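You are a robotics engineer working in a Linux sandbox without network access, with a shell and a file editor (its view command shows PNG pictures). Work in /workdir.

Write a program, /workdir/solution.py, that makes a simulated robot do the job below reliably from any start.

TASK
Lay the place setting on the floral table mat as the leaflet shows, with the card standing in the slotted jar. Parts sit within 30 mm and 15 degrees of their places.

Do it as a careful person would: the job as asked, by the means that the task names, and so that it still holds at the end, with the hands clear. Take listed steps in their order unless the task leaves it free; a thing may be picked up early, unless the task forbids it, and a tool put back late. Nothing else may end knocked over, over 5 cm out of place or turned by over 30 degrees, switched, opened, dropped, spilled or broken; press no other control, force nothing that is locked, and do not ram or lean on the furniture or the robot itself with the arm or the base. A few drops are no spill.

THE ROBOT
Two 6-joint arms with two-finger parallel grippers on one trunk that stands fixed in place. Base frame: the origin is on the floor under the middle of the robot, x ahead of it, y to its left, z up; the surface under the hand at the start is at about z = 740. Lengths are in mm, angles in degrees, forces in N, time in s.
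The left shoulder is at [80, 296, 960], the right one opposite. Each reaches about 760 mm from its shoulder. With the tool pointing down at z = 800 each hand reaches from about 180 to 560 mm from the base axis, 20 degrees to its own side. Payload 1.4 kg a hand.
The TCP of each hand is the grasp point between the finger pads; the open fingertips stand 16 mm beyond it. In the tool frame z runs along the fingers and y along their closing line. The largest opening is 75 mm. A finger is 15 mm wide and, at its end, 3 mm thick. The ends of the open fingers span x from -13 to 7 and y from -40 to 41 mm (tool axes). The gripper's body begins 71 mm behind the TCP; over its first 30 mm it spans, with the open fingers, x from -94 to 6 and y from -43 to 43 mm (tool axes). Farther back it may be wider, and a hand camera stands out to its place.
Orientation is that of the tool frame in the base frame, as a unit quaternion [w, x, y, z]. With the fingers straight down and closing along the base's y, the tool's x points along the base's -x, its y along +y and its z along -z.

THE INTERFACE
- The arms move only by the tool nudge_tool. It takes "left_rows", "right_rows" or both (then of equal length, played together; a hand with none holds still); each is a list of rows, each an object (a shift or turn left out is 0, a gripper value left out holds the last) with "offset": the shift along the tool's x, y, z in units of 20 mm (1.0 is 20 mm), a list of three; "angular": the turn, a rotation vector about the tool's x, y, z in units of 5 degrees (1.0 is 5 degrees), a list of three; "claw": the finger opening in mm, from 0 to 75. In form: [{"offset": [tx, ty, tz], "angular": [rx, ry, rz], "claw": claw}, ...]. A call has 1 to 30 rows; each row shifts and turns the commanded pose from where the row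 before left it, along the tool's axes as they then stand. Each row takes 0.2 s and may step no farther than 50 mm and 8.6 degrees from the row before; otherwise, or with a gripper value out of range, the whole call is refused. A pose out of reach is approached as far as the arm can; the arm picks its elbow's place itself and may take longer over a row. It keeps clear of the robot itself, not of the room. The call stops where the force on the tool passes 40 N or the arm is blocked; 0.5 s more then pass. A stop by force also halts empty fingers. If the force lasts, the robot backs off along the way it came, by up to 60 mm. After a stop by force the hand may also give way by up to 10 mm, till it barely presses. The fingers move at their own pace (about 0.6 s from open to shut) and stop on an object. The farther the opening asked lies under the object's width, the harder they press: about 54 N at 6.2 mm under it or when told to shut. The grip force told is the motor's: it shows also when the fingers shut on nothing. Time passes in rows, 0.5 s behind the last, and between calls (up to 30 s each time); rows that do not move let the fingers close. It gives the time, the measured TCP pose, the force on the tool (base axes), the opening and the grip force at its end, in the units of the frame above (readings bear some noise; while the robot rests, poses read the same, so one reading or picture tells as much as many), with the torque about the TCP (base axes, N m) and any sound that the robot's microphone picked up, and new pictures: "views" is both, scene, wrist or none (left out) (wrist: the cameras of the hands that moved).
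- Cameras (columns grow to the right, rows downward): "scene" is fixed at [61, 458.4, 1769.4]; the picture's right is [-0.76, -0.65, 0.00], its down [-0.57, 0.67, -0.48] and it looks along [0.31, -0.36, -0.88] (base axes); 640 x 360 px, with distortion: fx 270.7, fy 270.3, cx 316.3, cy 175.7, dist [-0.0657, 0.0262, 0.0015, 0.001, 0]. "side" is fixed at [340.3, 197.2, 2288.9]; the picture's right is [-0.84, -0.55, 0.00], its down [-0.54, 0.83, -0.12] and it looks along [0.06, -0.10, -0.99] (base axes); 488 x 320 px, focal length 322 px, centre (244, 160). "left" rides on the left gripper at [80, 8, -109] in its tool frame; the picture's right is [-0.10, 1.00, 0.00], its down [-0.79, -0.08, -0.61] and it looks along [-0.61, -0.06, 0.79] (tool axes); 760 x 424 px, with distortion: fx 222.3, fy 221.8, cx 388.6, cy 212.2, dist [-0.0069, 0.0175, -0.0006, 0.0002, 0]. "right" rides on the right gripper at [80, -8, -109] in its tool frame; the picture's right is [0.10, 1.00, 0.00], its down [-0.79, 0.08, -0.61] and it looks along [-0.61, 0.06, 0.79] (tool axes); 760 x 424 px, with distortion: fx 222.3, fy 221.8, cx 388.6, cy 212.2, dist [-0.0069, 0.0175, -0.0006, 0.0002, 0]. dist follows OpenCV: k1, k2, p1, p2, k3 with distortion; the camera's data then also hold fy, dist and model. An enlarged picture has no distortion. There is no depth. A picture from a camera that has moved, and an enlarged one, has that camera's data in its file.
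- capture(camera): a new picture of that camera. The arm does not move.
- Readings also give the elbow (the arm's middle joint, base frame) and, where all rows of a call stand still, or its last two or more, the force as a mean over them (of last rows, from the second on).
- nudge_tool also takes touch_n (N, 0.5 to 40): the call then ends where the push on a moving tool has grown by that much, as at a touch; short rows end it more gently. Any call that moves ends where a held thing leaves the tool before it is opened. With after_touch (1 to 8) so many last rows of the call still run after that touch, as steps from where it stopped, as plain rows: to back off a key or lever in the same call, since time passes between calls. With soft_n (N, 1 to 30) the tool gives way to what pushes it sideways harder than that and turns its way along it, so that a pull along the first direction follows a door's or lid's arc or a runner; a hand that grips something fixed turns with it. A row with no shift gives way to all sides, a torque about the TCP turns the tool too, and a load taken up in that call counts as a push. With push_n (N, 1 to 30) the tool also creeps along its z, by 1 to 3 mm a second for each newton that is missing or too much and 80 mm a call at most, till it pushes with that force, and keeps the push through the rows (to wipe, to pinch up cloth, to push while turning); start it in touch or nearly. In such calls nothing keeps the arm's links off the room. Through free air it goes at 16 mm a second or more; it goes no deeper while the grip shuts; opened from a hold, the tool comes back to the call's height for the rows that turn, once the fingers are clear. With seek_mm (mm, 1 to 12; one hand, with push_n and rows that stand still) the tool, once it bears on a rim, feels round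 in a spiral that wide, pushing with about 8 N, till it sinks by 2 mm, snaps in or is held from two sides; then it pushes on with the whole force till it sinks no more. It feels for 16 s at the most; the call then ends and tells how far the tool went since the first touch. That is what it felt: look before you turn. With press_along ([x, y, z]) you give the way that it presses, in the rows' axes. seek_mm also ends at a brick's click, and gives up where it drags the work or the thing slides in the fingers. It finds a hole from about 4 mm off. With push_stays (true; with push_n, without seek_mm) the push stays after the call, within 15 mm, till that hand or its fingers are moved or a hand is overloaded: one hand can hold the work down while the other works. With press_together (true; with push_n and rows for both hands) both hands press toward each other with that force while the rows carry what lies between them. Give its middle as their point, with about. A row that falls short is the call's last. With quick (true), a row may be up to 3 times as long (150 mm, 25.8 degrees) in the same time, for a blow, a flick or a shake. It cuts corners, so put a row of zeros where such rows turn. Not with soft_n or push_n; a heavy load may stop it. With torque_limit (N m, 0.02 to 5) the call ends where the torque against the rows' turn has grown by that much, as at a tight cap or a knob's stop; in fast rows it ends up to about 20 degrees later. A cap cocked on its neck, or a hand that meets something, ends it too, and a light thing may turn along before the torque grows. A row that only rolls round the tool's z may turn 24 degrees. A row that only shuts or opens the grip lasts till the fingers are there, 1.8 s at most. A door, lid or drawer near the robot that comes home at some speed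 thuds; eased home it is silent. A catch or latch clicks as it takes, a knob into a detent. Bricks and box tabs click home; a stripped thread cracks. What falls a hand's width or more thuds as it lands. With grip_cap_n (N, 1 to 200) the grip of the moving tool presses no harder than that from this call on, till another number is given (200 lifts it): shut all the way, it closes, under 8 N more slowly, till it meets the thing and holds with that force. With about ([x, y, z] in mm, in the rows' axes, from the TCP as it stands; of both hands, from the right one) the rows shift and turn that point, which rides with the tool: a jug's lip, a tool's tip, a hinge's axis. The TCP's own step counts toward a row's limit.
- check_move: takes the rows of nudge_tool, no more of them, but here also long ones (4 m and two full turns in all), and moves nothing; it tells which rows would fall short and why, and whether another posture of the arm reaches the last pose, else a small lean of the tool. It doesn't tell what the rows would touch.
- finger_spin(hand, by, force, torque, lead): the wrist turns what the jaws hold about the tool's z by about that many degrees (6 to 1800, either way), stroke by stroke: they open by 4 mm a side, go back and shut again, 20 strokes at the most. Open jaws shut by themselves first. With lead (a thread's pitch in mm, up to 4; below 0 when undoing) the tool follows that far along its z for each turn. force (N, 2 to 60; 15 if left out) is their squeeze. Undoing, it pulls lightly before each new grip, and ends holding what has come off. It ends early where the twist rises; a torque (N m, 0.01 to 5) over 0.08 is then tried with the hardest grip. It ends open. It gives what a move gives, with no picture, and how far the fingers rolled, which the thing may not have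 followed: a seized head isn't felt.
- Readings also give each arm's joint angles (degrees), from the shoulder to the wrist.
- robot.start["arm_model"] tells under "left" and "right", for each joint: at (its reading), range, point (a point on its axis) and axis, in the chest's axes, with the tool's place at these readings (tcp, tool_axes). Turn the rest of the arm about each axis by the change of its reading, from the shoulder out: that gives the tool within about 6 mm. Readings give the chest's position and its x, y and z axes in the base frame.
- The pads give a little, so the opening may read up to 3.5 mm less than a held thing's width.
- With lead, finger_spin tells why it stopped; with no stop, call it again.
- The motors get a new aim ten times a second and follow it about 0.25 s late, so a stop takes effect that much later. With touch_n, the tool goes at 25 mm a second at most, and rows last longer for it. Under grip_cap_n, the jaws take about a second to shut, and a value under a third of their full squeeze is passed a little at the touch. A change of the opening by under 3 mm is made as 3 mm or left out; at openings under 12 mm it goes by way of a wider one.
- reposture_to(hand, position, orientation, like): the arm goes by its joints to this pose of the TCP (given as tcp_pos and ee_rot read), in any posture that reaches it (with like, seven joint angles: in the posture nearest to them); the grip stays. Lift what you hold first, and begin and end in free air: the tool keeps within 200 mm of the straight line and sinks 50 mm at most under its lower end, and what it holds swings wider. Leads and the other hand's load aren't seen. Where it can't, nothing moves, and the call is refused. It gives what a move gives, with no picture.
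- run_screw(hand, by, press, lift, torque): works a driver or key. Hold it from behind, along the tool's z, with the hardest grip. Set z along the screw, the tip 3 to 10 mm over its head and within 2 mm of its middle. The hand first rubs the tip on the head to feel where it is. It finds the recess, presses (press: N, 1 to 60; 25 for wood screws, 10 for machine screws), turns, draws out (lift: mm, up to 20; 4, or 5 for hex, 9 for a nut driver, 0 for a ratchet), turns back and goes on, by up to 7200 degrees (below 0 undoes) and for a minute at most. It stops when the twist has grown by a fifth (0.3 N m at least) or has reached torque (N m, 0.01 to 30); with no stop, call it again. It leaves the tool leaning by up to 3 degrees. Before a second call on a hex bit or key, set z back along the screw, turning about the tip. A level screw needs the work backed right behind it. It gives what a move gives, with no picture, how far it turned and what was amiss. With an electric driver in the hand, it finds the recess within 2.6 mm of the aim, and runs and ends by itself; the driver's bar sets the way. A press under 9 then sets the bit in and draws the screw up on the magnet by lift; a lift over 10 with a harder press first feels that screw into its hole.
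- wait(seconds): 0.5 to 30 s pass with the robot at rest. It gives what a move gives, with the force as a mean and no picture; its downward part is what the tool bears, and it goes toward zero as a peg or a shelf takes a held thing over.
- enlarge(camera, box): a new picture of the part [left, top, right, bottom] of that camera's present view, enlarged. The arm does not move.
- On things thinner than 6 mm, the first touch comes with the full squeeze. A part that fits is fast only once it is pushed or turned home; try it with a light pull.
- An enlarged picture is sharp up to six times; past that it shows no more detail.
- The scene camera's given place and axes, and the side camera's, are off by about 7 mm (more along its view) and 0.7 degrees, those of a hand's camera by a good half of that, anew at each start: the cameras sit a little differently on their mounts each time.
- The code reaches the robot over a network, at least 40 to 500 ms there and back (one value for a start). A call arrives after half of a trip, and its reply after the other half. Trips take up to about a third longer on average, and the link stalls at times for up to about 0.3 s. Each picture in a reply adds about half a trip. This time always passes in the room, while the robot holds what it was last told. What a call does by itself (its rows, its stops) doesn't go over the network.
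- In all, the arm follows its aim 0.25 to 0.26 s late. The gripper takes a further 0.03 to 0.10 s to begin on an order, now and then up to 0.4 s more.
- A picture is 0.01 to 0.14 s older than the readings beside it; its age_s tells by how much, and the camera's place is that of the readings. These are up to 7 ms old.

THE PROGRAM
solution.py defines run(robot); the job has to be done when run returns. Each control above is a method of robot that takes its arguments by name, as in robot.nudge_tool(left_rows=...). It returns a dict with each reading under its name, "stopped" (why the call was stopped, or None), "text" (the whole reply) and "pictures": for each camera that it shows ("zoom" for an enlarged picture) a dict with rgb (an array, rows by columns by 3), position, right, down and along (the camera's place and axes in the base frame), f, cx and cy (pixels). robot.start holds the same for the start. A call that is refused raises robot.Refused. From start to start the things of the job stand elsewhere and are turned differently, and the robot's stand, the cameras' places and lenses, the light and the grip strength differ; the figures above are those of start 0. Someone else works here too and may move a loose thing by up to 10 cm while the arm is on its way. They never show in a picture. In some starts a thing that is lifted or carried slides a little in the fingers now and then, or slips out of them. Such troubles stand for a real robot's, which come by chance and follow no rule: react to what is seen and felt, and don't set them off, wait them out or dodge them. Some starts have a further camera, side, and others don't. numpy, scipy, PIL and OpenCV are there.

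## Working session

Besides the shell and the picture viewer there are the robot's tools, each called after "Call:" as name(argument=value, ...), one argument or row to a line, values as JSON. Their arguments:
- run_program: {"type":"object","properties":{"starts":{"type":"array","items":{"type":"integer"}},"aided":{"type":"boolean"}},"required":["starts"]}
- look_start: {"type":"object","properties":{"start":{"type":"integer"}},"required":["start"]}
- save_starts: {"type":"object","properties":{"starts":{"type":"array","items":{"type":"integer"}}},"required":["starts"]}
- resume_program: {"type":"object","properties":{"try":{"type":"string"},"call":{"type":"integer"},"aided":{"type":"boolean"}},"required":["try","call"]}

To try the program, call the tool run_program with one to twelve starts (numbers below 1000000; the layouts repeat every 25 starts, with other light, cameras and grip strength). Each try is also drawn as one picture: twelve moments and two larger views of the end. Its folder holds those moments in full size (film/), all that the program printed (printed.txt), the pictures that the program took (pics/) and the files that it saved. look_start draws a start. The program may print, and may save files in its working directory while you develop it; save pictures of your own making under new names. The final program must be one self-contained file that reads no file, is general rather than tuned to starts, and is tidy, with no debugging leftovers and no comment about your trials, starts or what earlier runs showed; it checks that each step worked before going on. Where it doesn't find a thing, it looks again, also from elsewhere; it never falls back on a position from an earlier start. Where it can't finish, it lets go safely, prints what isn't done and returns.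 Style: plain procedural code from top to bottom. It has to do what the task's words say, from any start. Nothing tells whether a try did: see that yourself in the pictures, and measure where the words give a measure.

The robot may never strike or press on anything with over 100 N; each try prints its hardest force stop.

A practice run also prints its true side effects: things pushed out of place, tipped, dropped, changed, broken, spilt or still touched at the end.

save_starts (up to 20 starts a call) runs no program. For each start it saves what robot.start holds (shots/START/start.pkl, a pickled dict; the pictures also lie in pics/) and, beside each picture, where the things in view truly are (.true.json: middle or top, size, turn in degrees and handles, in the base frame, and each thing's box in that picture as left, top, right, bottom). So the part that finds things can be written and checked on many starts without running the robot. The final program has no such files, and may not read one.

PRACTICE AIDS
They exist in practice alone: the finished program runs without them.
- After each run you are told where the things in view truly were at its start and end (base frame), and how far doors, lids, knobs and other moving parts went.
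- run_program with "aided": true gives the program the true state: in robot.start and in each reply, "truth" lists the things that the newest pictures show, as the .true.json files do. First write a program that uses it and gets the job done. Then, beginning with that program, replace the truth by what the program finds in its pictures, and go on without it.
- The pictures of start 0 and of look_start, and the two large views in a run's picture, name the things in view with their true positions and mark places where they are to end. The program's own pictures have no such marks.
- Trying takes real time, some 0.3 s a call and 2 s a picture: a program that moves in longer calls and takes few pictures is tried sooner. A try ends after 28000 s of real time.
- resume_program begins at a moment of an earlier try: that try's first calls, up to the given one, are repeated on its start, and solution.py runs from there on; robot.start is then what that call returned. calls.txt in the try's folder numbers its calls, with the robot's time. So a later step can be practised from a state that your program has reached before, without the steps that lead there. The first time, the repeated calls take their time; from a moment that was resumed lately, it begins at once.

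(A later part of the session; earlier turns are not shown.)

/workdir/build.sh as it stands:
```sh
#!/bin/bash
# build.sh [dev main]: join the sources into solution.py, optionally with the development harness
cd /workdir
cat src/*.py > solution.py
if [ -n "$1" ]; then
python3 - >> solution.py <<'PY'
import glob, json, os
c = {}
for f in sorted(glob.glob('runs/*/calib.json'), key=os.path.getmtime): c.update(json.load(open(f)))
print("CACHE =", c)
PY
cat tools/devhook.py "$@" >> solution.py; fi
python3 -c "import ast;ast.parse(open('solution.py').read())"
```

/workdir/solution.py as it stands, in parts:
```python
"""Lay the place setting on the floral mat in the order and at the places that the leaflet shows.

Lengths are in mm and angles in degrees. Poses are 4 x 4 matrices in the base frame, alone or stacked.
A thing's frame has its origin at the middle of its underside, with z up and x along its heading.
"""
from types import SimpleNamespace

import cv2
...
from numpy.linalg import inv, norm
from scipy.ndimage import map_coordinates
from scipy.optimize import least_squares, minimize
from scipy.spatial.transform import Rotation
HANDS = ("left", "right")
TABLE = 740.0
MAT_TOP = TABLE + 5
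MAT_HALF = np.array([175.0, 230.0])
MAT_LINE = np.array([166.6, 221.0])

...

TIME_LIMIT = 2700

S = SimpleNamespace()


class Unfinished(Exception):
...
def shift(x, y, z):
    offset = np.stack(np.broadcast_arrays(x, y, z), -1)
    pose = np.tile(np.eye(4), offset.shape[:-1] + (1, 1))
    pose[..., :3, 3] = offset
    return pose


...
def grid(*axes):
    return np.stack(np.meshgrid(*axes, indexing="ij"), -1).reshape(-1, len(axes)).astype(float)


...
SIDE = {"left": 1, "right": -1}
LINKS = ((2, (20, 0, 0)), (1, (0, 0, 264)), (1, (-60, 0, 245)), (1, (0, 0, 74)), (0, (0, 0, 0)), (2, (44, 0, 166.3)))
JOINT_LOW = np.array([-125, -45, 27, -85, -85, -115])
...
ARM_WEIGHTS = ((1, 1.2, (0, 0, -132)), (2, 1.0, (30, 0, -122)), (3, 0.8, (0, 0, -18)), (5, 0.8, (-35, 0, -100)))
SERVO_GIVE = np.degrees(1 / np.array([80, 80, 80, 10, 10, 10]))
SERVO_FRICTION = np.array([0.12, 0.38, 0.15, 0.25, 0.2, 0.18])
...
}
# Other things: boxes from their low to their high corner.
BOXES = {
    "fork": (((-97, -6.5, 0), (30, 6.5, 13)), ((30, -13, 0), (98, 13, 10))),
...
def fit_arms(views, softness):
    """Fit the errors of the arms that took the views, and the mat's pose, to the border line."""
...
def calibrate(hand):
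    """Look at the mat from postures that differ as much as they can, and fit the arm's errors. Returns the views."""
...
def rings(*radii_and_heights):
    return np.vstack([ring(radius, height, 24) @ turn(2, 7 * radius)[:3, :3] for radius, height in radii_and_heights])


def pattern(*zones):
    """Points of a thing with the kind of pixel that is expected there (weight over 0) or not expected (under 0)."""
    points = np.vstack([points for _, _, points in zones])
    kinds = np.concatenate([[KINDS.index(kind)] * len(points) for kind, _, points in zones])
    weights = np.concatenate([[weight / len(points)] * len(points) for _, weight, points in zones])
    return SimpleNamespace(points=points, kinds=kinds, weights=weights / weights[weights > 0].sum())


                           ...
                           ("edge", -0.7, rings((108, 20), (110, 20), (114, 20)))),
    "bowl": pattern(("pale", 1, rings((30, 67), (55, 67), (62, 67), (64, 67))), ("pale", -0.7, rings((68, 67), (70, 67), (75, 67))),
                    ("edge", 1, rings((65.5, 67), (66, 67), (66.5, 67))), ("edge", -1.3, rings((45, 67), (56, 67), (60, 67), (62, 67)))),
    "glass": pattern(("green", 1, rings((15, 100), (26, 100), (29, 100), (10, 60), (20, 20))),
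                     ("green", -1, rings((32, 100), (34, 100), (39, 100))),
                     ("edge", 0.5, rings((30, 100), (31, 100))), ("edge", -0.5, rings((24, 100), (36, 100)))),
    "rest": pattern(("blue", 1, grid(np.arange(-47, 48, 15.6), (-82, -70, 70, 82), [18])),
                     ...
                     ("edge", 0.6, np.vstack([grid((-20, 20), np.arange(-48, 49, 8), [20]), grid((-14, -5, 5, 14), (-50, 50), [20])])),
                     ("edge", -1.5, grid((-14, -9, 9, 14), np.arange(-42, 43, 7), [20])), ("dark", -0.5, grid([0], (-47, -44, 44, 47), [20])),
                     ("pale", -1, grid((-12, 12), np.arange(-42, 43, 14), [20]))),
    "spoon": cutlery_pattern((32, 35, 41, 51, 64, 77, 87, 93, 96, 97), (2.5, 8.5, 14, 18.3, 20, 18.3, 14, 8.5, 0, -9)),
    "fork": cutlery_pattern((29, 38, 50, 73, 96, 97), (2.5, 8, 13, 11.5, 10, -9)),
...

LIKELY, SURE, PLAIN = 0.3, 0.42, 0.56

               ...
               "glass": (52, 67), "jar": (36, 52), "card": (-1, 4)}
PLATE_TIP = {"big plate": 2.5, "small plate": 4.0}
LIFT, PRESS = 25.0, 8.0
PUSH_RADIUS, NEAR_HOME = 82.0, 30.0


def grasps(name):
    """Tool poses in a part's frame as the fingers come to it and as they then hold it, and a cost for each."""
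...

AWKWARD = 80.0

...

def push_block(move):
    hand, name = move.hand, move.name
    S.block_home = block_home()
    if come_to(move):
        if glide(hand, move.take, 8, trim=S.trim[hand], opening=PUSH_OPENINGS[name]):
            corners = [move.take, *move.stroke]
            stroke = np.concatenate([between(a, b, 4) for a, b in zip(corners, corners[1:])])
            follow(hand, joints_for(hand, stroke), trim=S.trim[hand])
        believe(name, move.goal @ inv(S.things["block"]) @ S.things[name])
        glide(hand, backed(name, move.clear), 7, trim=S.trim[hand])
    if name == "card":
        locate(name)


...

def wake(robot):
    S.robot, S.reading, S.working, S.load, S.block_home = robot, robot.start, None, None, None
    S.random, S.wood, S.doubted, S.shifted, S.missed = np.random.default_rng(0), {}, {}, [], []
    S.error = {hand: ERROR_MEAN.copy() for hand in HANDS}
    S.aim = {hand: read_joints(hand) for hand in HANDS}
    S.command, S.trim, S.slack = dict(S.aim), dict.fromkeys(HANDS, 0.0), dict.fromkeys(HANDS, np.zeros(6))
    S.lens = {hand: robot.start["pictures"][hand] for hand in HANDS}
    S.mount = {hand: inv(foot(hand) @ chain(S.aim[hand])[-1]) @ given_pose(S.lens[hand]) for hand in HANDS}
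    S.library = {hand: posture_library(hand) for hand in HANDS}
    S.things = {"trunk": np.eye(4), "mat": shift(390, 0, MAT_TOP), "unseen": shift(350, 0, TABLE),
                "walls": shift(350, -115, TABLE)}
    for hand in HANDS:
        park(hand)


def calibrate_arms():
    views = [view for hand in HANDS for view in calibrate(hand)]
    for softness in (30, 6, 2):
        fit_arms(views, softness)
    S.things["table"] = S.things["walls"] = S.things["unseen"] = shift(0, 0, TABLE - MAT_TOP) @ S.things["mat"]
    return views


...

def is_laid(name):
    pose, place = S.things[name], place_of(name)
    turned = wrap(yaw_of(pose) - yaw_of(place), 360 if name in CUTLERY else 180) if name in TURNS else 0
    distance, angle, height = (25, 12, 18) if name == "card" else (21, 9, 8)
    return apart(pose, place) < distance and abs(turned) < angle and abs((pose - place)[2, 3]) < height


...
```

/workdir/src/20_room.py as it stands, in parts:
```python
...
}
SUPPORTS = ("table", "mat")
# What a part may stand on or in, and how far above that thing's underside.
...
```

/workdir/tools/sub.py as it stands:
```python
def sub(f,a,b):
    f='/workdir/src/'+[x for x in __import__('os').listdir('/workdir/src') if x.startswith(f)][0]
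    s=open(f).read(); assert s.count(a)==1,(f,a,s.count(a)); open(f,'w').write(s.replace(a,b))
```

```bash
cd /workdir; ls runs | tail -45 | tr '\n' ' '; cat tools/devhook.py; cat tools/main_full.py tools/main_jar.py tools/sub.py; cat /tmp/f2.py
```

```text
029_start72 029_start73 030_start24 030_start51 030_start6 030_start67 030_start70 030_start72 030_start73 031_start25 031_start30 031_start32 031_start33 031_start34 031_start35 031_start36 031_start37 032_start26 032_start31 032_start38 032_start45 032_start47 032_start49 032_start59 032_start92 033_start102 033_start103 033_start104 033_start114 033_start115 033_start116 033_start118 033_start121 034_start10 034_start118 034_start18 034_start43 035_start126 035_start139 035_start142 035_start143 035_start144 035_start145 035_start147 035_start148 # ================================================================ development harness
import pickle, time, traceback
np.set_printoptions(suppress=True, linewidth=200, precision=1)
_LOG = open("log.txt", "w")
def log(*a): print(*a, file=_LOG, flush=True)
TRUE_NAMES = {"blue-rimmed plate": "big plate", "small lattice plate": "small plate", "blue floral bowl": "bowl", "bamboo fork": "fork",
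    "bamboo spoon": "spoon", "green glass": "glass", "slotted jar": "jar", "green-edged card": "card", "floral table mat": "mat",
    "card block": "block", "cutlery rest": "rest", "place setting leaflet": "leaflet"}
TRUTH = {}
VIEWS = []
def note_truth(r):
    for t in r.get("truth", []) or []:
        n = TRUE_NAMES.get(t["name"]) or (("big riser" if t["size"][0] > 120 else "small riser") if t["name"] == "plate riser" else t["name"])
        TRUTH[n] = t
def truth_pose(n, t=None):
    t = t or TRUTH[n]; c = t["centre"]
    if n == "mat": return standing(c[0], c[1], MAT_TOP, t["yaw"] + 90)
    P = standing(c[0], c[1], c[2] - t["size"][2] / 2, t["yaw"] + 90)
    if n == "leaflet": P = P @ shift(-96.5, 0, 0)
    if n in ("fork", "spoon") and t["tilt"]:
        P = standing(c[0], c[1], c[2], t["yaw"] + 90) @ turn(1, -t["tilt"]) @ shift(0, 0, -6.5)
    return P
def gauge(): return S.things["mat"] @ inv(truth_pose("mat"))
def truth_here(n): return gauge() @ truth_pose(n)
class Spy:
    def __init__(s, robot): s.r = robot; s.start = robot.start; s.Refused = robot.Refused; s.n = 0; note_truth(robot.start)
    def __getattr__(s, name):
        def call(**k):
            r = getattr(s.r, name)(**k); s.n += 1; note_truth(r)
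            if name == "nudge_tool":
                h = "left" if "left_rows" in k else "right"
                extra = [l for l in r["text"].split("\n") if not l.startswith(("clock", "left_", "right_", "chest", "left joints", "right joints", "stops so far", "hardest press", "stopped in"))]
                old = S.reading; S.reading = r; q = read_joints(h); S.reading = old
                T = true_tool(h, q); miss = T[:3, 3] - true_tool(h, S.aim[h])[:3, 3]
                log(f"#{s.n} t{r['clock']:.0f} {h[0]} n{len(k[h + '_rows'])}", T[:3, 3], "miss", miss, "q", q.round(0), "F", r[h + "_force"], "op", r[h + "_opening"], r[h + "_grip_force"],
                    {a: b for a, b in k.items() if "rows" not in a} or "", r["stopped"] or "", extra or "")
            elif name != "check_move": log(f"#{s.n} {name}", k)
            return r
        return call
_take_view = take_view
def take_view(*a, **k):
    v = _take_view(*a, **k); v.call = S.robot.n
    light = SimpleNamespace(hand=v.hand, lens={k: x for k, x in v.lens.items() if k not in ("rgb", "truth")}, joints=v.joints, shape=v.free.shape, free=np.packbits(v.free))
    VIEWS.append(dict(view=light, truth=dict(TRUTH), things=dict(S.things), call=S.robot.n, tag=getattr(S, "tag", None)))
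    return v
def dump():
    out = []
    for d in VIEWS:
        v = d["view"]
        out.append(dict(d, view=dict(vars(v), pose=true_camera(v.hand, v.joints))))
    pickle.dump(dict(views=out, error=S.error, mount=S.mount, things=S.things, truth=TRUTH, wood=S.wood, gauge=getattr(S, 'gauge', None)), open("views.pkl", "wb"))

def start_key(robot):
    p = robot.start["pictures"]["left"]
    return f"{p['f']:.1f}_{p['cx']:.1f}_{p['cy']:.1f}_{robot.start['left_tcp_pos'][0]:.0f}_{robot.start['right_tcp_pos'][1]:.0f}"
def dev_start(robot, cached=True):
    spy = Spy(robot); wake(spy); key = start_key(robot)
    if cached and key in CACHE:
        c = CACHE[key]; S.error = {h: np.array(c[h]) for h in HANDS}; S.things["mat"] = np.array(c["mat"])
        S.things["table"] = S.things["walls"] = S.things["unseen"] = shift(0, 0, TABLE - MAT_TOP) @ S.things["mat"]
    else:
        t = time.process_time(); views = calibrate_arms()
        log("calibration", time.process_time() - t, [np.median(np.abs(line_misses(v.pose, S.things["mat"], *v.line))).round(2).item() for v in views])
        for h in HANDS: log(h, S.error[h].round(2))
        import json; json.dump({key: dict(left=S.error["left"].tolist(), right=S.error["right"].tolist(), mat=S.things["mat"].tolist())}, open("calib.json", "w"))
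    S.gauge = S.things["mat"] @ inv(truth_pose("mat")); log("gauge", to_vector(S.gauge))
    VIEWS.clear()
def gauge(): return S.gauge
def things_from_truth():
    S.things.pop("unseen", None)
    for n in TRUTH:
        if n != "mat": S.things[n] = truth_here(n)
    m = S.things["mat"]
    if "leaflet" not in S.things: S.things["leaflet"] = m @ shift(230, 0, -5)
    for p, r in (("big plate", "big riser"), ("small plate", "small riser")): S.things.setdefault(r, shift(0, 0, -30) @ S.things[p])
    S.things.setdefault("block", shift(0, 0, -7) @ S.things["card"])
def peek(name, cam="side", note=""):
    TRUTH.pop(name, None) if name != "mat" else None
    for c in (cam, "scene", S.working):
        try: S.robot.capture(camera=c)
        except Exception as e: continue
        if name in TRUTH: break
    t = TRUTH.get(name)
    log("   PEEK", note, name, t and (t["centre"], "yaw", t["yaw"], "tilt", t["tilt"], t["foot_top_z"]))
def describe(m):
    q = joints_for(m.hand, np.array([m.take, m.leave]))
    mis = to_vector(inv(m.hold) @ m.come)[3:]; R = (m.come @ inv(m.hold))
    return f"{m.name:11s} {m.hand[0]} c{m.cost:4.0f} {'last' if m.last else 'via ' + str(to_vector(m.goal)[[0,1,5]].round())} q{q[0].round().astype(int)}->{q[1].round().astype(int)} mis{norm(mis):.0f} lean{np.degrees(np.arccos(min(R[2,2],1))):.0f} at{m.hold[:3,3].round()}"
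def guarded(main):
    def run(robot):
        try: main(robot)
        except Exception: log(traceback.format_exc()); print(traceback.format_exc()[-600:])
        dump()
    return run

def versus(name, pose):
    if name not in TRUTH or not hasattr(S, "gauge"): return to_vector(pose)[[0, 1, 2, 5]]
    T = truth_here(name); d = (pose - T)[:3, 3]
    return f"{to_vector(pose)[[0, 1, 2, 5]].round().astype(int)} err{d.round().astype(int)}" + (f" yaw{wrap(yaw_of(pose) - yaw_of(T), 360 if name in CUTLERY else 180):.0f}" if name in TURNS else "") + (f" tilt{TRUTH[name]['tilt']}" if TRUTH[name]["tilt"] else "")
def watch():
    g = globals()
    def wrap_(fname, after, tag=None):
        f = g[fname]
        def w(*a, **k):
            old = getattr(S, "tag", None)
            if tag: S.tag = tag(*a)
            t = time.process_time()
            try: r = f(*a, **k)
            finally: S.tag = old
            text = after(r, *a)
            if text is not None: log(f"{fname} @{S.robot.n}", text, f"({time.process_time() - t:.0f}s)")
            return r
        g[fname] = w
    wrap_("sweep", lambda r, *a: None, lambda *a: "sweep")
    wrap_("look_at", lambda r, *a: None if r else "NO VIEW", lambda h, n, e: n)
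    wrap_("search", lambda r, n, v, *a: f"{n} v{len(v)} " + (f"{r[0].score:.2f} seen{r[0].seen:.1f} {versus(n, r[0].pose)} next{[round(float(f.score), 2) for f in r[1:]]}" if r else "NONE"))
    wrap_("glance", lambda r, n, p, *a: f"{n} " + (f"{r.score:.2f} seen{r.seen:.1f} moved{(r.pose - p)[:2, 3].round()} {versus(n, r.pose)}" if r else "none"), lambda n, *a: "glance " + n)
    wrap_("plan_move", lambda r, n, *a: describe(r) + f" out{r.draw_out:.0f}" if r else n + " NONE")
    for f in ("come_to", "carry", "set_down"): wrap_(f, lambda r, *a: None if r else "FAILED")
    wrap_("take", lambda r, m: f"{m.name} {r} width {opening_now(m.hand)}")
    wrap_("slot_card", lambda r, m: r, lambda m: "slot")
    wrap_("push_block", lambda r, m: f"{m.hand} goal {to_vector(m.goal)[[0, 1, 5]].round()} dir {m.come[:3, 2].round(1)}")
    wrap_("make_room", lambda r, n, *a: f"{n} {r}")
    wrap_("set_aside", lambda r, n, *a: f"{n} {r}")
    wrap_("out_of_place", lambda r: r)
    wrap_("lay", lambda r, n: f"{n} DONE off {to_vector(inv(place_of(n)) @ S.things[n])[[0, 1, 2, 5]].round()}")
_run, _wake, _calibrate_arms = run, wake, calibrate_arms
@guarded
def run(robot):
    global wake, calibrate_arms
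    dev_start(robot, False); watch()
    wake = calibrate_arms = lambda *a: None
    _run(robot)
    log("cpu", time.process_time())
    log("block believed", to_vector(inv(S.gauge) @ S.things["block"]), "home", to_vector(inv(S.gauge) @ block_home()))
    if S.block_home is not None: look_at("left", "block", []); peek("block", "left")
@guarded
def run(robot):
    global carry, let_go
    dev_start(robot, False); things_from_truth(); watch()
    S.wood["left"] = S.wood["right"] = learn_wood(sweep("left", table_points("left"), 2))
    _carry, _let_go = carry, let_go
    def carry(m):
        peek("jar", note="gripped"); log("hold", m.hold[:3, 3], m.hold[:3, 1], m.hold[:3, 2])
        r = _carry(m); peek("jar", note="carried")
        return r
    try: lay("jar")
    except Unfinished as e: log(e)
    park("left"); peek("jar")
def sub(f,a,b):
    f='/workdir/src/'+[x for x in __import__('os').listdir('/workdir/src') if x.startswith(f)][0]
    s=open(f).read(); assert s.count(a)==1,(f,a,s.count(a)); open(f,'w').write(s.replace(a,b))
import pickle,numpy as np
np.set_printoptions(suppress=True,precision=2,linewidth=200)
o=pickle.load(open('/tmp/cut.pkl','rb'))
xs=np.arange(-100,101,0.5); ys=np.arange(-32,32.1,0.25); X,Y=np.meshgrid(xs,ys,indexing='ij')
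R=[]
for k in o['spoon']:
    w=k['maps'][...,0]*((X>-80)&(X<0)&(abs(Y)<14)); y0=(w*Y).sum()/w.sum()
    m=((X-64)/26)**2+((Y-y0)/15)**2<1
    L=np.log(k['rgb'].astype(float).sum(-1)+30)
    A=np.c_[np.ones(m.sum()),(X[m]-64)/26,(Y[m]-y0)/15]; c=np.linalg.lstsq(A,L[m],rcond=None)[0]
    e=k['eye']-(64,0,6); e/=np.linalg.norm(e)
    R.append((e[0],e[1],c[1],c[2],k['z']))
R=np.array(R); R=R[np.argsort(-abs(R[:,1]))]
print(np.c_[R[:40],-(R[:40,3]*np.sign(R[:40,1]))])
print(np.linalg.lstsq(np.c_[np.ones(len(R)),R[:,:2]],R[:,2:4],rcond=None)[0])
F=[]
for k in o['fork']:
    w=k['maps'][...,0]*(abs(Y)<19)
    cen=lambda a,b:((w*Y)[(xs>a)&(xs<b)].sum()/w[(xs>a)&(xs<b)].sum())
    t=k['eye'][1]/(k['eye'][2]-6)
    F.append((t,(cen(48,66)-0.55*cen(84,94)-0.45*cen(0,28))/t,k['flip'],k['z']))
F=np.array(F); F=F[np.argsort(-abs(F[:,0]))]; print(F[:45].T); print(F[F[:,2]>0])
```

```bash
cd /workdir; ./build.sh; wc -l solution.py; tail -5 solution.py
```

```text
1919 solution.py
    except (Unfinished, robot.Refused) as reason:
        print(reason)
    for hand in HANDS:
        park(hand)
    print("Not done: " + ", ".join(missing) if missing else "The place setting is laid.")
```

Call:
run_program(
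  starts=[150,152,153,165,168,171,174,158],
  aided=false,
)

```text
start 150: the program ran to its end; ended at 958 s after 298 calls; force stops 0; side effects: none; picture: runs/036_start150/film.png
truly, at the start (base frame, mm): blue-rimmed plate middle [298.0, 396.0, 780.0], turned -97.0 degrees; small lattice plate middle [328.0, -393.0, 780.0], turned -119.0 degrees; blue floral bowl middle [601.0, -420.0, 774.0], turned -172.0 degrees; bamboo fork middle [506.0, 416.0, 764.0], turned -172.0 degrees; bamboo spoon middle [702.0, 287.0, 746.0], turned -30.0 degrees; green glass middle [587.0, -566.0, 790.0], turned 111.0 degrees; slotted jar middle [513.0, 240.0, 761.0], turned -85.0 degrees; green-edged card middle [580.0, 249.0, 774.0], turned -88.0 degrees; plate riser middle [328.0, -393.0, 755.0], turned -119.0 degrees; plate riser middle [298.0, 396.0, 755.0], turned -97.0 degrees; card block middle [580.0, 249.0, 750.0], turned -88.0 degrees; floral table mat middle [366.0, -50.0, 742.0], turned -90.0 degrees; cutlery rest middle [533.0, 417.0, 749.0], turned -82.0 degrees; place setting leaflet middle [715.0, -50.0, 873.0], turned -94.0 degrees
truly, at the end (base frame, mm): blue-rimmed plate middle [345.0, -51.0, 755.0], turned -97.0 degrees; small lattice plate middle [343.0, -50.0, 759.0], turned -118.0 degrees; blue floral bowl middle [348.0, -52.0, 786.0], turned -100.0 degrees; bamboo fork middle [314.0, 130.0, 751.0], turned -90.0 degrees; bamboo spoon middle [320.0, -233.0, 751.0], turned -90.0 degrees; green glass middle [485.0, -221.0, 795.0], turned 170.0 degrees; slotted jar middle [487.0, 119.0, 766.0], turned -88.0 degrees; green-edged card middle [486.0, 117.0, 802.0], turned -88.0 degrees; plate riser middle [298.0, 396.0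, 755.0], turned -97.0 degrees; plate riser middle [328.0, -393.0, 755.0], turned -119.0 degrees; cutlery rest middle [533.0, 417.0, 749.0], turned -82.0 degrees; card block middle [581.0, 247.0, 750.0], turned -81.0 degrees; floral table mat middle [366.0, -50.0, 742.0], turned -90.0 degrees
The place setting is laid.

start 152: the program ran to its end; ended at 1032 s after 292 calls; force stops 0; side effects: none; picture: runs/036_start152/film.png
truly, at the start (base frame, mm): blue-rimmed plate middle [266.0, 363.0, 780.0], turned -87.0 degrees; small lattice plate middle [310.0, -322.0, 780.0], turned -72.0 degrees; blue floral bowl middle [588.0, -337.0, 774.0], turned -107.0 degrees; bamboo fork middle [522.0, 501.0, 764.0], turned 180.0 degrees; bamboo spoon middle [642.0, 466.0, 746.0], turned -175.0 degrees; green glass middle [498.0, -540.0, 790.0], turned -154.0 degrees; slotted jar middle [485.0, 354.0, 761.0], turned -58.0 degrees; green-edged card middle [571.0, 299.0, 774.0], turned -97.0 degrees; plate riser middle [310.0, -322.0, 755.0], turned -72.0 degrees; plate riser middle [266.0, 363.0, 755.0], turned -87.0 degrees; card block middle [571.0, 299.0, 750.0], turned -97.0 degrees; cutlery rest middle [549.0, 498.0, 749.0], turned -90.0 degrees; floral table mat middle [366.0, 0.0, 742.0], turned -90.0 degrees
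truly, at the end (base frame, mm): blue-rimmed plate middle [345.0, 11.0, 755.0], turned -78.0 degrees; small lattice plate middle [343.0, 11.0, 759.0], turned -60.0 degrees; blue floral bowl middle [353.0, -1.0, 786.0], turned -49.0 degrees; bamboo fork middle [319.0, 178.0, 751.0], turned -88.0 degrees; bamboo spoon middle [315.0, -183.0, 751.0], turned -90.0 degrees; green glass middle [488.0, -168.0, 795.0], turned -94.0 degrees; slotted jar middle [488.0, 171.0, 766.0], turned -89.0 degrees; green-edged card middle [489.0, 170.0, 802.0], turned -88.0 degrees; plate riser middle [266.0, 363.0, 755.0], turned -87.0 degrees; plate riser middle [310.0, -322.0, 755.0], turned -72.0 degrees; cutlery rest middle [549.0, 498.0, 749.0], turned -90.0 degrees; card block middle [561.0, 300.0, 750.0], turned -96.0 degrees
The place setting is laid.

start 153: the program ran to its end; ended at 989 s after 298 calls; force stops 0; side effects: none; picture: runs/036_start153/film.png
truly, at the start (base frame, mm): blue-rimmed plate middle [305.0, 315.0, 780.0], turned -84.0 degrees; small lattice plate middle [278.0, -356.0, 780.0], turned -87.0 degrees; blue floral bowl middle [653.0, -407.0, 774.0], turned -132.0 degrees; bamboo fork middle [504.0, 448.0, 764.0], turned 175.0 degrees; bamboo spoon middle [637.0, 475.0, 746.0], turned 147.0 degrees; green glass middle [411.0, -550.0, 790.0], turned -90.0 degrees; slotted jar middle [538.0, 280.0, 761.0], turned -103.0 degrees; green-edged card middle [645.0, 265.0, 774.0], turned -55.0 degrees; floral table mat middle [416.0, -50.0, 742.0], turned -90.0 degrees; plate riser middle [278.0, -356.0, 755.0], turned -87.0 degrees; cutlery rest middle [530.0, 443.0, 749.0], turned -95.0 degrees; card block middle [645.0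, 265.0, 750.0], turned -55.0 degrees
truly, at the end (base frame, mm): blue-rimmed plate middle [395.0, -49.0, 755.0], turned -103.0 degrees; small lattice plate middle [393.0, -50.0, 759.0], turned -77.0 degrees; blue floral bowl middle [396.0, -53.0, 786.0], turned -59.0 degrees; bamboo fork middle [369.0, 133.0, 751.0], turned -90.0 degrees; bamboo spoon middle [370.0, -232.0, 751.0], turned -90.0 degrees; green glass middle [537.0, -221.0, 795.0], turned -37.0 degrees; slotted jar middle [539.0, 122.0, 766.0], turned -86.0 degrees; green-edged card middle [540.0, 125.0, 802.0], turned -85.0 degrees; plate riser middle [278.0, -356.0, 755.0], turned -87.0 degrees; plate riser middle [305.0, 315.0, 755.0], turned -84.0 degrees; cutlery rest middle [530.0, 443.0, 749.0], turned -95.0 degrees
The place setting is laid.

start 165: the program ran to its end; ended at 1157 s after 321 calls; force stops 0; side effects: none; picture: runs/036_start165/film.png
truly, at the start (base frame, mm): blue-rimmed plate middle [290.0, 446.0, 780.0], turned -84.0 degrees; small lattice plate middle [241.0, -302.0, 780.0], turned -92.0 degrees; blue floral bowl middle [569.0, -300.0, 774.0], turned -113.0 degrees; bamboo fork middle [636.0, 523.0, 750.0], turned 101.0 degrees; bamboo spoon middle [511.0, 256.0, 751.0], turned 90.0 degrees; green glass middle [434.0, -395.0, 790.0], turned -90.0 degrees; slotted jar middle [514.0, 353.0, 761.0], turned -56.0 degrees; green-edged card middle [612.0, 361.0, 774.0], turned -82.0 degrees; floral table mat middle [366.0, 50.0, 742.0], turned -90.0 degrees; cutlery rest middle [566.0, 518.0, 749.0], turned -92.0 degrees
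truly, at the end (base frame, mm): blue-rimmed plate middle [343.0, 51.0, 755.0], turned -83.0 degrees; small lattice plate middle [343.0, 53.0, 759.0], turned -81.0 degrees; blue floral bowl middle [345.0, 51.0, 786.0], turned -55.0 degrees; bamboo fork middle [319.0, 230.0, 751.0], turned -90.0 degrees; bamboo spoon middle [320.0, -130.0, 751.0], turned -86.0 degrees; green glass middle [490.0, -120.0, 795.0], turned -39.0 degrees; slotted jar middle [486.0, 219.0, 766.0], turned -88.0 degrees; green-edged card middle [486.0, 216.0, 802.0], turned -88.0 degrees; plate riser middle [290.0, 446.0, 755.0], turned -84.0 degrees; plate riser middle [241.0, -302.0, 755.0], turned -92.0 degrees; cutlery rest middle [566.0, 518.0, 749.0], turned -92.0 degrees
The place setting is laid.

start 168: the program ran to its end; ended at 948 s after 295 calls; force stops 0; side effects: none; picture: runs/036_start168/film.png
truly, at the start (base frame, mm): blue-rimmed plate middle [325.0, 352.0, 780.0], turned -103.0 degrees; small lattice plate middle [271.0, -479.0, 780.0], turned -122.0 degrees; blue floral bowl middle [535.0, -430.0, 774.0], turned -169.0 degrees; bamboo fork middle [534.0, 382.0, 764.0], turned 177.0 degrees; bamboo spoon middle [588.0, 380.0, 764.0], turned 177.0 degrees; green glass middle [474.0, -619.0, 790.0], turned 150.0 degrees; slotted jar middle [741.0, 327.0, 761.0], turned 118.0 degrees; green-edged card middle [571.0, 217.0, 774.0], turned -94.0 degrees; floral table mat middle [366.0, -100.0, 742.0], turned -90.0 degrees; card block middle [571.0, 217.0, 750.0], turned -94.0 degrees; cutlery rest middle [561.0, 378.0, 749.0], turned -93.0 degrees; place setting leaflet middle [675.0, -91.0, 873.0], turned -86.0 degrees
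truly, at the end (base frame, mm): blue-rimmed plate middle [352.0, -94.0, 755.0], turned -124.0 degrees; small lattice plate middle [356.0, -97.0, 759.0], turned -63.0 degrees; blue floral bowl middle [353.0, -102.0, 786.0], turned -104.0 degrees; bamboo fork middle [318.0, 83.0, 751.0], turned -91.0 degrees; bamboo spoon middle [317.0, -281.0, 751.0], turned -90.0 degrees; green glass middle [488.0, -268.0, 795.0], turned -170.0 degrees; slotted jar middle [486.0, 73.0, 766.0], turned 88.0 degrees; green-edged card middle [485.0, 72.0, 802.0], turned -92.0 degrees; plate riser middle [325.0, 352.0, 755.0], turned -103.0 degrees; plate riser middle [271.0, -479.0, 755.0], turned -122.0 degrees; cutlery rest middle [561.0, 378.0, 749.0], turned -93.0 degrees; floral table mat middle [366.0, -100.0, 742.0], turned -90.0 degrees; card block middle [563.0, 217.0, 750.0], turned -94.0 degrees
The place setting is laid.

start 171: the program ran to its end; ended at 1032 s after 303 calls; force stops 0; side effects: none; picture: runs/036_start171/film.png
truly, at the start (base frame, mm): blue-rimmed plate middle [327.0, 490.0, 780.0], turned -79.0 degrees; small lattice plate middle [275.0, -320.0, 780.0], turned -68.0 degrees; blue floral bowl middle [543.0, -291.0, 774.0], turned -156.0 degrees; bamboo fork middle [695.0, 501.0, 749.0], turned -66.0 degrees; bamboo spoon middle [333.0, 266.0, 751.0], turned 81.0 degrees; green glass middle [550.0, -490.0, 790.0], turned -126.0 degrees; slotted jar middle [588.0, 121.0, 761.0], turned 169.0 degrees; green-edged card middle [630.0, 339.0, 774.0], turned -94.0 degrees; plate riser middle [275.0, -320.0, 755.0], turned -68.0 degrees; floral table mat middle [366.0, 50.0, 742.0], turned -90.0 degrees; card block middle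 [630.0, 339.0, 750.0], turned -94.0 degrees; cutlery rest middle [556.0, 501.0, 749.0], turned -84.0 degrees
truly, at the end (base frame, mm): blue-rimmed plate middle [346.0, 48.0, 755.0], turned -70.0 degrees; small lattice plate middle [344.0, 49.0, 759.0], turned -47.0 degrees; blue floral bowl middle [350.0, 51.0, 786.0], turned -104.0 degrees; bamboo fork middle [317.0, 231.0, 751.0], turned -90.0 degrees; bamboo spoon middle [317.0, -131.0, 751.0], turned -86.0 degrees; green glass middle [484.0, -115.0, 795.0], turned -66.0 degrees; slotted jar middle [487.0, 220.0, 766.0], turned 89.0 degrees; green-edged card middle [488.0, 224.0, 802.0], turned -91.0 degrees; plate riser middle [275.0, -320.0, 755.0], turned -68.0 degrees; plate riser middle [327.0, 490.0, 755.0], turned -79.0 degrees; cutlery rest middle [558.0, 497.0, 749.0], turned -85.0 degrees; card block middle [620.0, 344.0, 750.0], turned -109.0 degrees; floral table mat middle [366.0, 50.0, 742.0], turned -90.0 degrees
The place setting is laid.

start 174: the program ran to its end; ended at 1222 s after 342 calls; force stops 1, the hardest at 40 N; side effects: none; picture: runs/036_start174/film.png
truly, at the start (base frame, mm): blue-rimmed plate middle [301.0, 342.0, 780.0], turned -92.0 degrees; small lattice plate middle [325.0, -451.0, 780.0], turned -78.0 degrees; blue floral bowl middle [553.0, -415.0, 774.0], turned 101.0 degrees; bamboo fork middle [512.0, 119.0, 751.0], turned -93.0 degrees; bamboo spoon middle [715.0, 383.0, 749.0], turned -85.0 degrees; green glass middle [621.0, -581.0, 790.0], turned 61.0 degrees; slotted jar middle [486.0, 225.0, 761.0], turned -86.0 degrees; green-edged card middle [695.0, 220.0, 774.0], turned -69.0 degrees; floral table mat middle [416.0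, -50.0, 742.0], turned -90.0 degrees; cutlery rest middle [595.0, 409.0, 749.0], turned -105.0 degrees; card block middle [695.0, 220.0, 750.0], turned -69.0 degrees
truly, at the end (base frame, mm): blue-rimmed plate middle [395.0, -51.0, 755.0], turned -124.0 degrees; small lattice plate middle [392.0, -56.0, 759.0], turned -20.0 degrees; blue floral bowl middle [397.0, -54.0, 786.0], turned 153.0 degrees; bamboo fork middle [366.0, 130.0, 751.0], turned -90.0 degrees; bamboo spoon middle [371.0, -234.0, 751.0], turned -90.0 degrees; green glass middle [537.0, -219.0, 795.0], turned 131.0 degrees; slotted jar middle [535.0, 119.0, 766.0], turned -91.0 degrees; green-edged card middle [535.0, 118.0, 802.0], turned -91.0 degrees; plate riser middle [301.0, 342.0, 755.0], turned -92.0 degrees; plate riser middle [325.0, -451.0, 755.0], turned -78.0 degrees; cutlery rest middle [595.0, 409.0, 749.0], turned -105.0 degrees
The place setting is laid.

start 158: the program ran to its end; ended at 1054 s after 335 calls; force stops 0; side effects: none; picture: runs/036_start158/film.png
truly, at the start (base frame, mm): blue-rimmed plate middle [273.0, 429.0, 780.0], turned -62.0 degrees; small lattice plate middle [297.0, -358.0, 780.0], turned -83.0 degrees; blue floral bowl middle [586.0, -365.0, 774.0], turned -151.0 degrees; bamboo fork middle [530.0, 515.0, 764.0], turned 167.0 degrees; bamboo spoon middle [640.0, 504.0, 746.0], turned -26.0 degrees; green glass middle [601.0, -563.0, 790.0], turned -73.0 degrees; slotted jar middle [527.0, 277.0, 761.0], turned -86.0 degrees; green-edged card middle [638.0, 271.0, 774.0], turned -116.0 degrees; card block middle [638.0, 271.0, 750.0], turned -116.0 degrees; floral table mat middle [366.0, 0.0, 742.0], turned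 -90.0 degrees; cutlery rest middle [556.0, 506.0, 749.0], turned -103.0 degrees; place setting leaflet middle [684.0, -19.0, 873.0], turned -85.0 degrees
truly, at the end (base frame, mm): blue-rimmed plate middle [344.0, 1.0, 755.0], turned -62.0 degrees; small lattice plate middle [341.0, -1.0, 759.0], turned -72.0 degrees; blue floral bowl middle [350.0, -4.0, 786.0], turned -87.0 degrees; bamboo fork middle [321.0, 182.0, 751.0], turned -90.0 degrees; bamboo spoon middle [311.0, -181.0, 751.0], turned -90.0 degrees; green glass middle [488.0, -170.0, 795.0], turned -3.0 degrees; slotted jar middle [489.0, 170.0, 766.0], turned -87.0 degrees; green-edged card middle [488.0, 171.0, 802.0], turned -87.0 degrees; plate riser middle [297.0, -358.0, 755.0], turned -83.0 degrees; plate riser middle [273.0, 429.0, 755.0], turned -62.0 degrees; cutlery rest middle [556.0, 506.0, 749.0], turned -103.0 degrees
The place setting is laid.
```

```bash
cd /workdir; cp -r src src_good2 2>/dev/null; cp solution.py view/solution_good2.py; ls runs/036_start174 | head; grep -n -i -a 'stop' runs/036_start174/calls.txt | head; head -5 runs/036_start174/calls.txt | cut -c1-300; ls runs/036_start174/pics | wc -l
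```

```text
calls.txt
film
film.png
pics
printed.txt
solution.py
1 3.0 s nudge_tool
2 6.8 s nudge_tool
3 14.5 s nudge_tool
4 14.8 s capture
5 22.7 s nudge_tool
218
```

View /workdir/runs/036_start174/film.png

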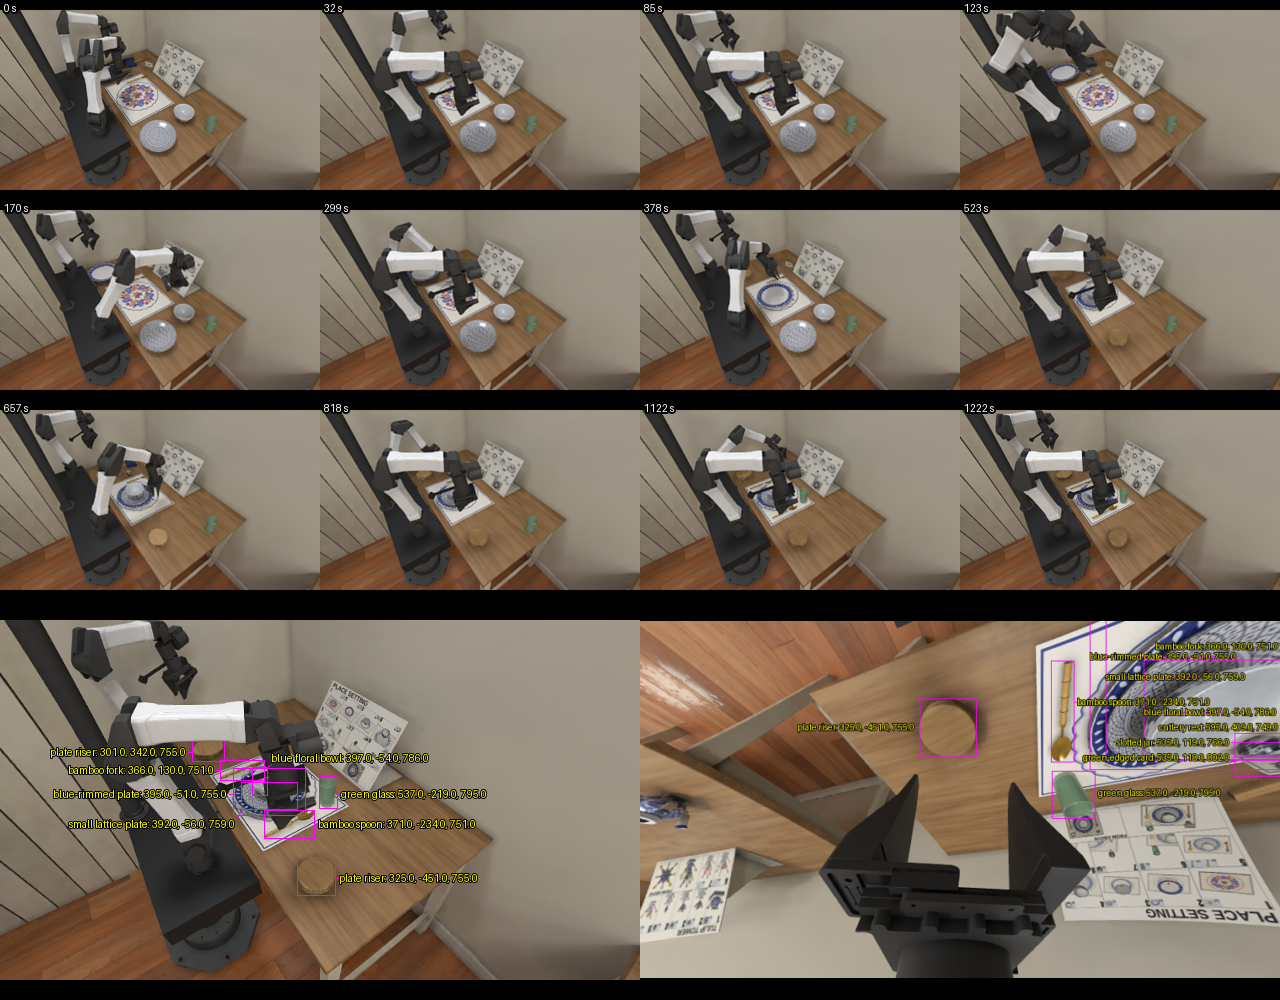

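```bash
cd /workdir; rm -rf src_good2/src; ls src_good2; python3 - <<'E'
exec(open('tools/sub.py').read())
sub('10','''"""Lay the place setting on the floral mat in the order and at the places that the leaflet shows.

Lengths are''','''"""Lay the place setting on the floral mat in the order and at the places that the leaflet shows.

First the errors of both arms are fitted to the mat's border line as the hand cameras see it, and the table is searched
for all things. Then each part in turn is looked at closely, moved (by way of a spare place where no one grasp will do)
and looked at again, until it lies in its place. A last look checks the whole setting.

Lengths are''')
sub('10','''MAT_HALF = np.array([175.0, 230.0])
''','''# Half the size of the mat, and of the rectangle that its blue border line makes.
MAT_HALF = np.array([175.0, 230.0])
''')
sub('10','''TIME_LIMIT = 2700

S = SimpleNamespace()
''','''TIME_LIMIT = 2700

# The robot, its last reading and all that is believed about the arms and the things; set up in wake().
S = SimpleNamespace()
''')
sub('10','''LINKS = ((2,''','''# For each joint, its axis and the link that follows it.
LINKS = ((2,''')
sub('10','''SERVO_GIVE =''','''# How far each joint gives way per N m, and how far friction lets it trail its command.
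SERVO_GIVE =''')
sub('20','''SUPPORTS = (''','''# "unseen" is the space to keep out of for as long as the table has not been searched.
SUPPORTS = (''')
sub('55','''LIKELY, SURE, PLAIN''','''# Scores of a fit: worth a closer look, good enough in close views, and beyond doubt.
LIKELY, SURE, PLAIN''')
sub('60','''PLATE_TIP = {"big plate": 2.5, "small plate": 4.0}
LIFT, PRESS = 25.0, 8.0
PUSH_RADIUS, NEAR_HOME = 82.0, 30.0
''','''PLATE_TIP = {"big plate": 2.5, "small plate": 4.0}
# How high a part is lifted, and how far under a piece of cutlery the fingertips are aimed.
LIFT, PRESS = 25.0, 8.0
# The tightest curve along which the card's block can be pushed, and how near to where it stood it has to end.
PUSH_RADIUS, NEAR_HOME = 82.0, 30.0
''')
sub('80','''AWKWARD = 80.0''','''# The cost of a move above which it is worth shifting something else first.
AWKWARD = 80.0''')
sub('80','''def push_block(move):
''','''def push_block(move):
    """Make a planned push of the block, with its card or without."""
''')
sub('85','''def wake(robot):
''','''# ---------------------------------------------------------------- starting

def wake(robot):
    """Set up the state and park the arms. Until the mat is found, it is only known to lie somewhere ahead."""
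''')
sub('85','''def calibrate_arms():
    views = [view for hand in HANDS for view in calibrate(hand)]
    for softness in (30, 6, 2):
        fit_arms(views, softness)
    S.things["table"] = S.things["walls"] = S.things["unseen"] = shift(0, 0, TABLE - MAT_TOP) @ S.things["mat"]
    return views
''','''def calibrate_arms():
    """Fit both arms and the mat together; the table and the walls are then placed by the mat."""
    views = [view for hand in HANDS for view in calibrate(hand)]
    for softness in (30, 6, 2):
        fit_arms(views, softness)
    S.things["table"] = S.things["walls"] = S.things["unseen"] = shift(0, 0, TABLE - MAT_TOP) @ S.things["mat"]
''')
sub('90','''def is_laid(name):
''','''def is_laid(name):
    """Whether a part is believed to be in its place, with room to spare for what the belief may be off."""
''')
E
sed -i 's/t = time.process_time(); views = calibrate_arms()/t = time.process_time(); calibrate_arms(); views = []/' tools/devhook.py
./build.sh; python3 -m pyflakes solution.py 2>&1 | head; awk 'length>140' solution.py | wc -l; sed -n 22,50p src/20_room.py | head -5; grep -n 'unseen' src/20_room.py
```

```text
10_base.py
20_room.py
30_motion.py
40_camera.py
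45_look.py
50_see.py
55_find.py
60_plan.py
70_handle.py
80_clear.py
85_start.py
90_task.py
python3.13: No module named pyflakes
1
    "table": (((-220, -625, -40), (480, 625, 0)),),
    "trunk": (((-110, -436, 798), (PLATFORM_FRONT, 436, 862)), ((-110, -100, 0), (110, 100, 800))),
    "walls": (((-900, 640, -900), (900, 999, 900)), ((495, -999, -900), (999, 999, 900))),
    "unseen": (((-400, -700, 0), (500, 700, 110)), ((205, -320, 0), (500, 320, 280))),
    "leaflet": (((0, -210, 0), (300, 210, 265)),),
25:    "unseen": (((-400, -700, 0), (500, 700, 110)), ((205, -320, 0), (500, 320, 280))),
28:# "unseen" is the space to keep out of for as long as the table has not been searched.
```

```bash
cd /workdir; python3 - <<'E'
exec(open('tools/sub.py').read())
sub('20','''# "unseen" is the space to keep out of for as long as the table has not been searched.
''','')
sub('20','''# Other things: boxes from their low to their high corner.
''','''# Other things: boxes from their low to their high corner. "unseen" is kept out of until the table has been searched.
''')
sub('50','''                     ("edge", -1.5, grid((-14, -9, 9, 14), np.arange(-42, 43, 7), [20])), ("dark", -0.5, grid([0], (-47, -44, 44, 47), [20])),
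''','''                     ("edge", -1.5, grid((-14, -9, 9, 14), np.arange(-42, 43, 7), [20])),
                     ("dark", -0.5, grid([0], (-47, -44, 44, 47), [20])),
''')
E
./build.sh; awk 'length>135{print FILENAME": "FNR": "length}' solution.py
python3 - <<'E'
import ast,re
s=open('/workdir/solution.py').read(); t=ast.parse(s)
names=[n.name for n in t.body if isinstance(n,(ast.FunctionDef,ast.ClassDef))]
for n in t.body:
    if isinstance(n,ast.Assign):
        for x in ast.walk(n.targets[0]):
            if isinstance(x,ast.Name): names.append(x.id)
    if isinstance(n,(ast.Import,ast.ImportFrom)): names+= [a.asname or a.name for a in n.names]
print([n for n in names if len(re.findall(r'\b'+n+r'\b',s))<2])
E
grep -n -i -E 'start [0-9]|trial|debug|todo|earlier run|open\(|pickle|truth' solution.py
```

```text
solution.py: 946: 137
['run', 'map_coordinates', 'minimize']
```

```bash
cd /workdir; python3 - <<'E'
exec(open('tools/sub.py').read())
sub('10','from scipy.ndimage import map_coordinates\n','')
sub('10','least_squares, minimize','least_squares')
sub('50','''    "bowl": pattern(("pale", 1, rings((30, 67), (55, 67), (62, 67), (64, 67))), ("pale", -0.7, rings((68, 67), (70, 67), (75, 67))),
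                    ("edge", 1, rings((65.5, 67), (66, 67), (66.5, 67))), ("edge", -1.3, rings((45, 67), (56, 67), (60, 67), (62, 67)))),
''','''    "bowl": pattern(("pale", 1, rings((30, 67), (55, 67), (62, 67), (64, 67))),
                    ("pale", -0.7, rings((68, 67), (70, 67), (75, 67))),
                    ("edge", 1, rings((65.5, 67), (66, 67), (66.5, 67))),
                    ("edge", -1.3, rings((45, 67), (56, 67), (60, 67), (62, 67)))),
''')
E
./build.sh; awk 'length>130{print FNR": "length}' solution.py; diff <(python3 -c "
import ast;print(ast.unparse(ast.parse(open('view/solution_good2.py').read())))") <(python3 -c "
import ast;print(ast.unparse(ast.parse(open('solution.py').read())))") | cut -c1-160; python3 -c "import solution"; rm -rf __pycache__
```

```text
519: 132
526: 131
968: 135
1108: 132
1114: 131
2a3,6
> First the errors of both arms are fitted to the mat's border line as the hand cameras see it, and the table is searched
> for all things. Then each part in turn is looked at closely, moved (by way of a spare place where no one grasp will do)
> and looked at again, until it lies in its place. A last look checks the whole setting.
> 
10,11c14
< from scipy.ndimage import map_coordinates
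< from scipy.optimize import least_squares, minimize
---
> from scipy.optimize import least_squares
1450a1454
>     """Make a planned push of the block, with its card or without."""
1519a1524
>     """Set up the state and park the arms. Until the mat is found, it is only known to lie somewhere ahead."""
1532a1538
>     """Fit both arms and the mat together; the table and the walls are then placed by the mat."""
1537d1542
<     return views
1539a1545
>     """Whether a part is believed to be in its place, with room to spare for what the belief may be off."""
```

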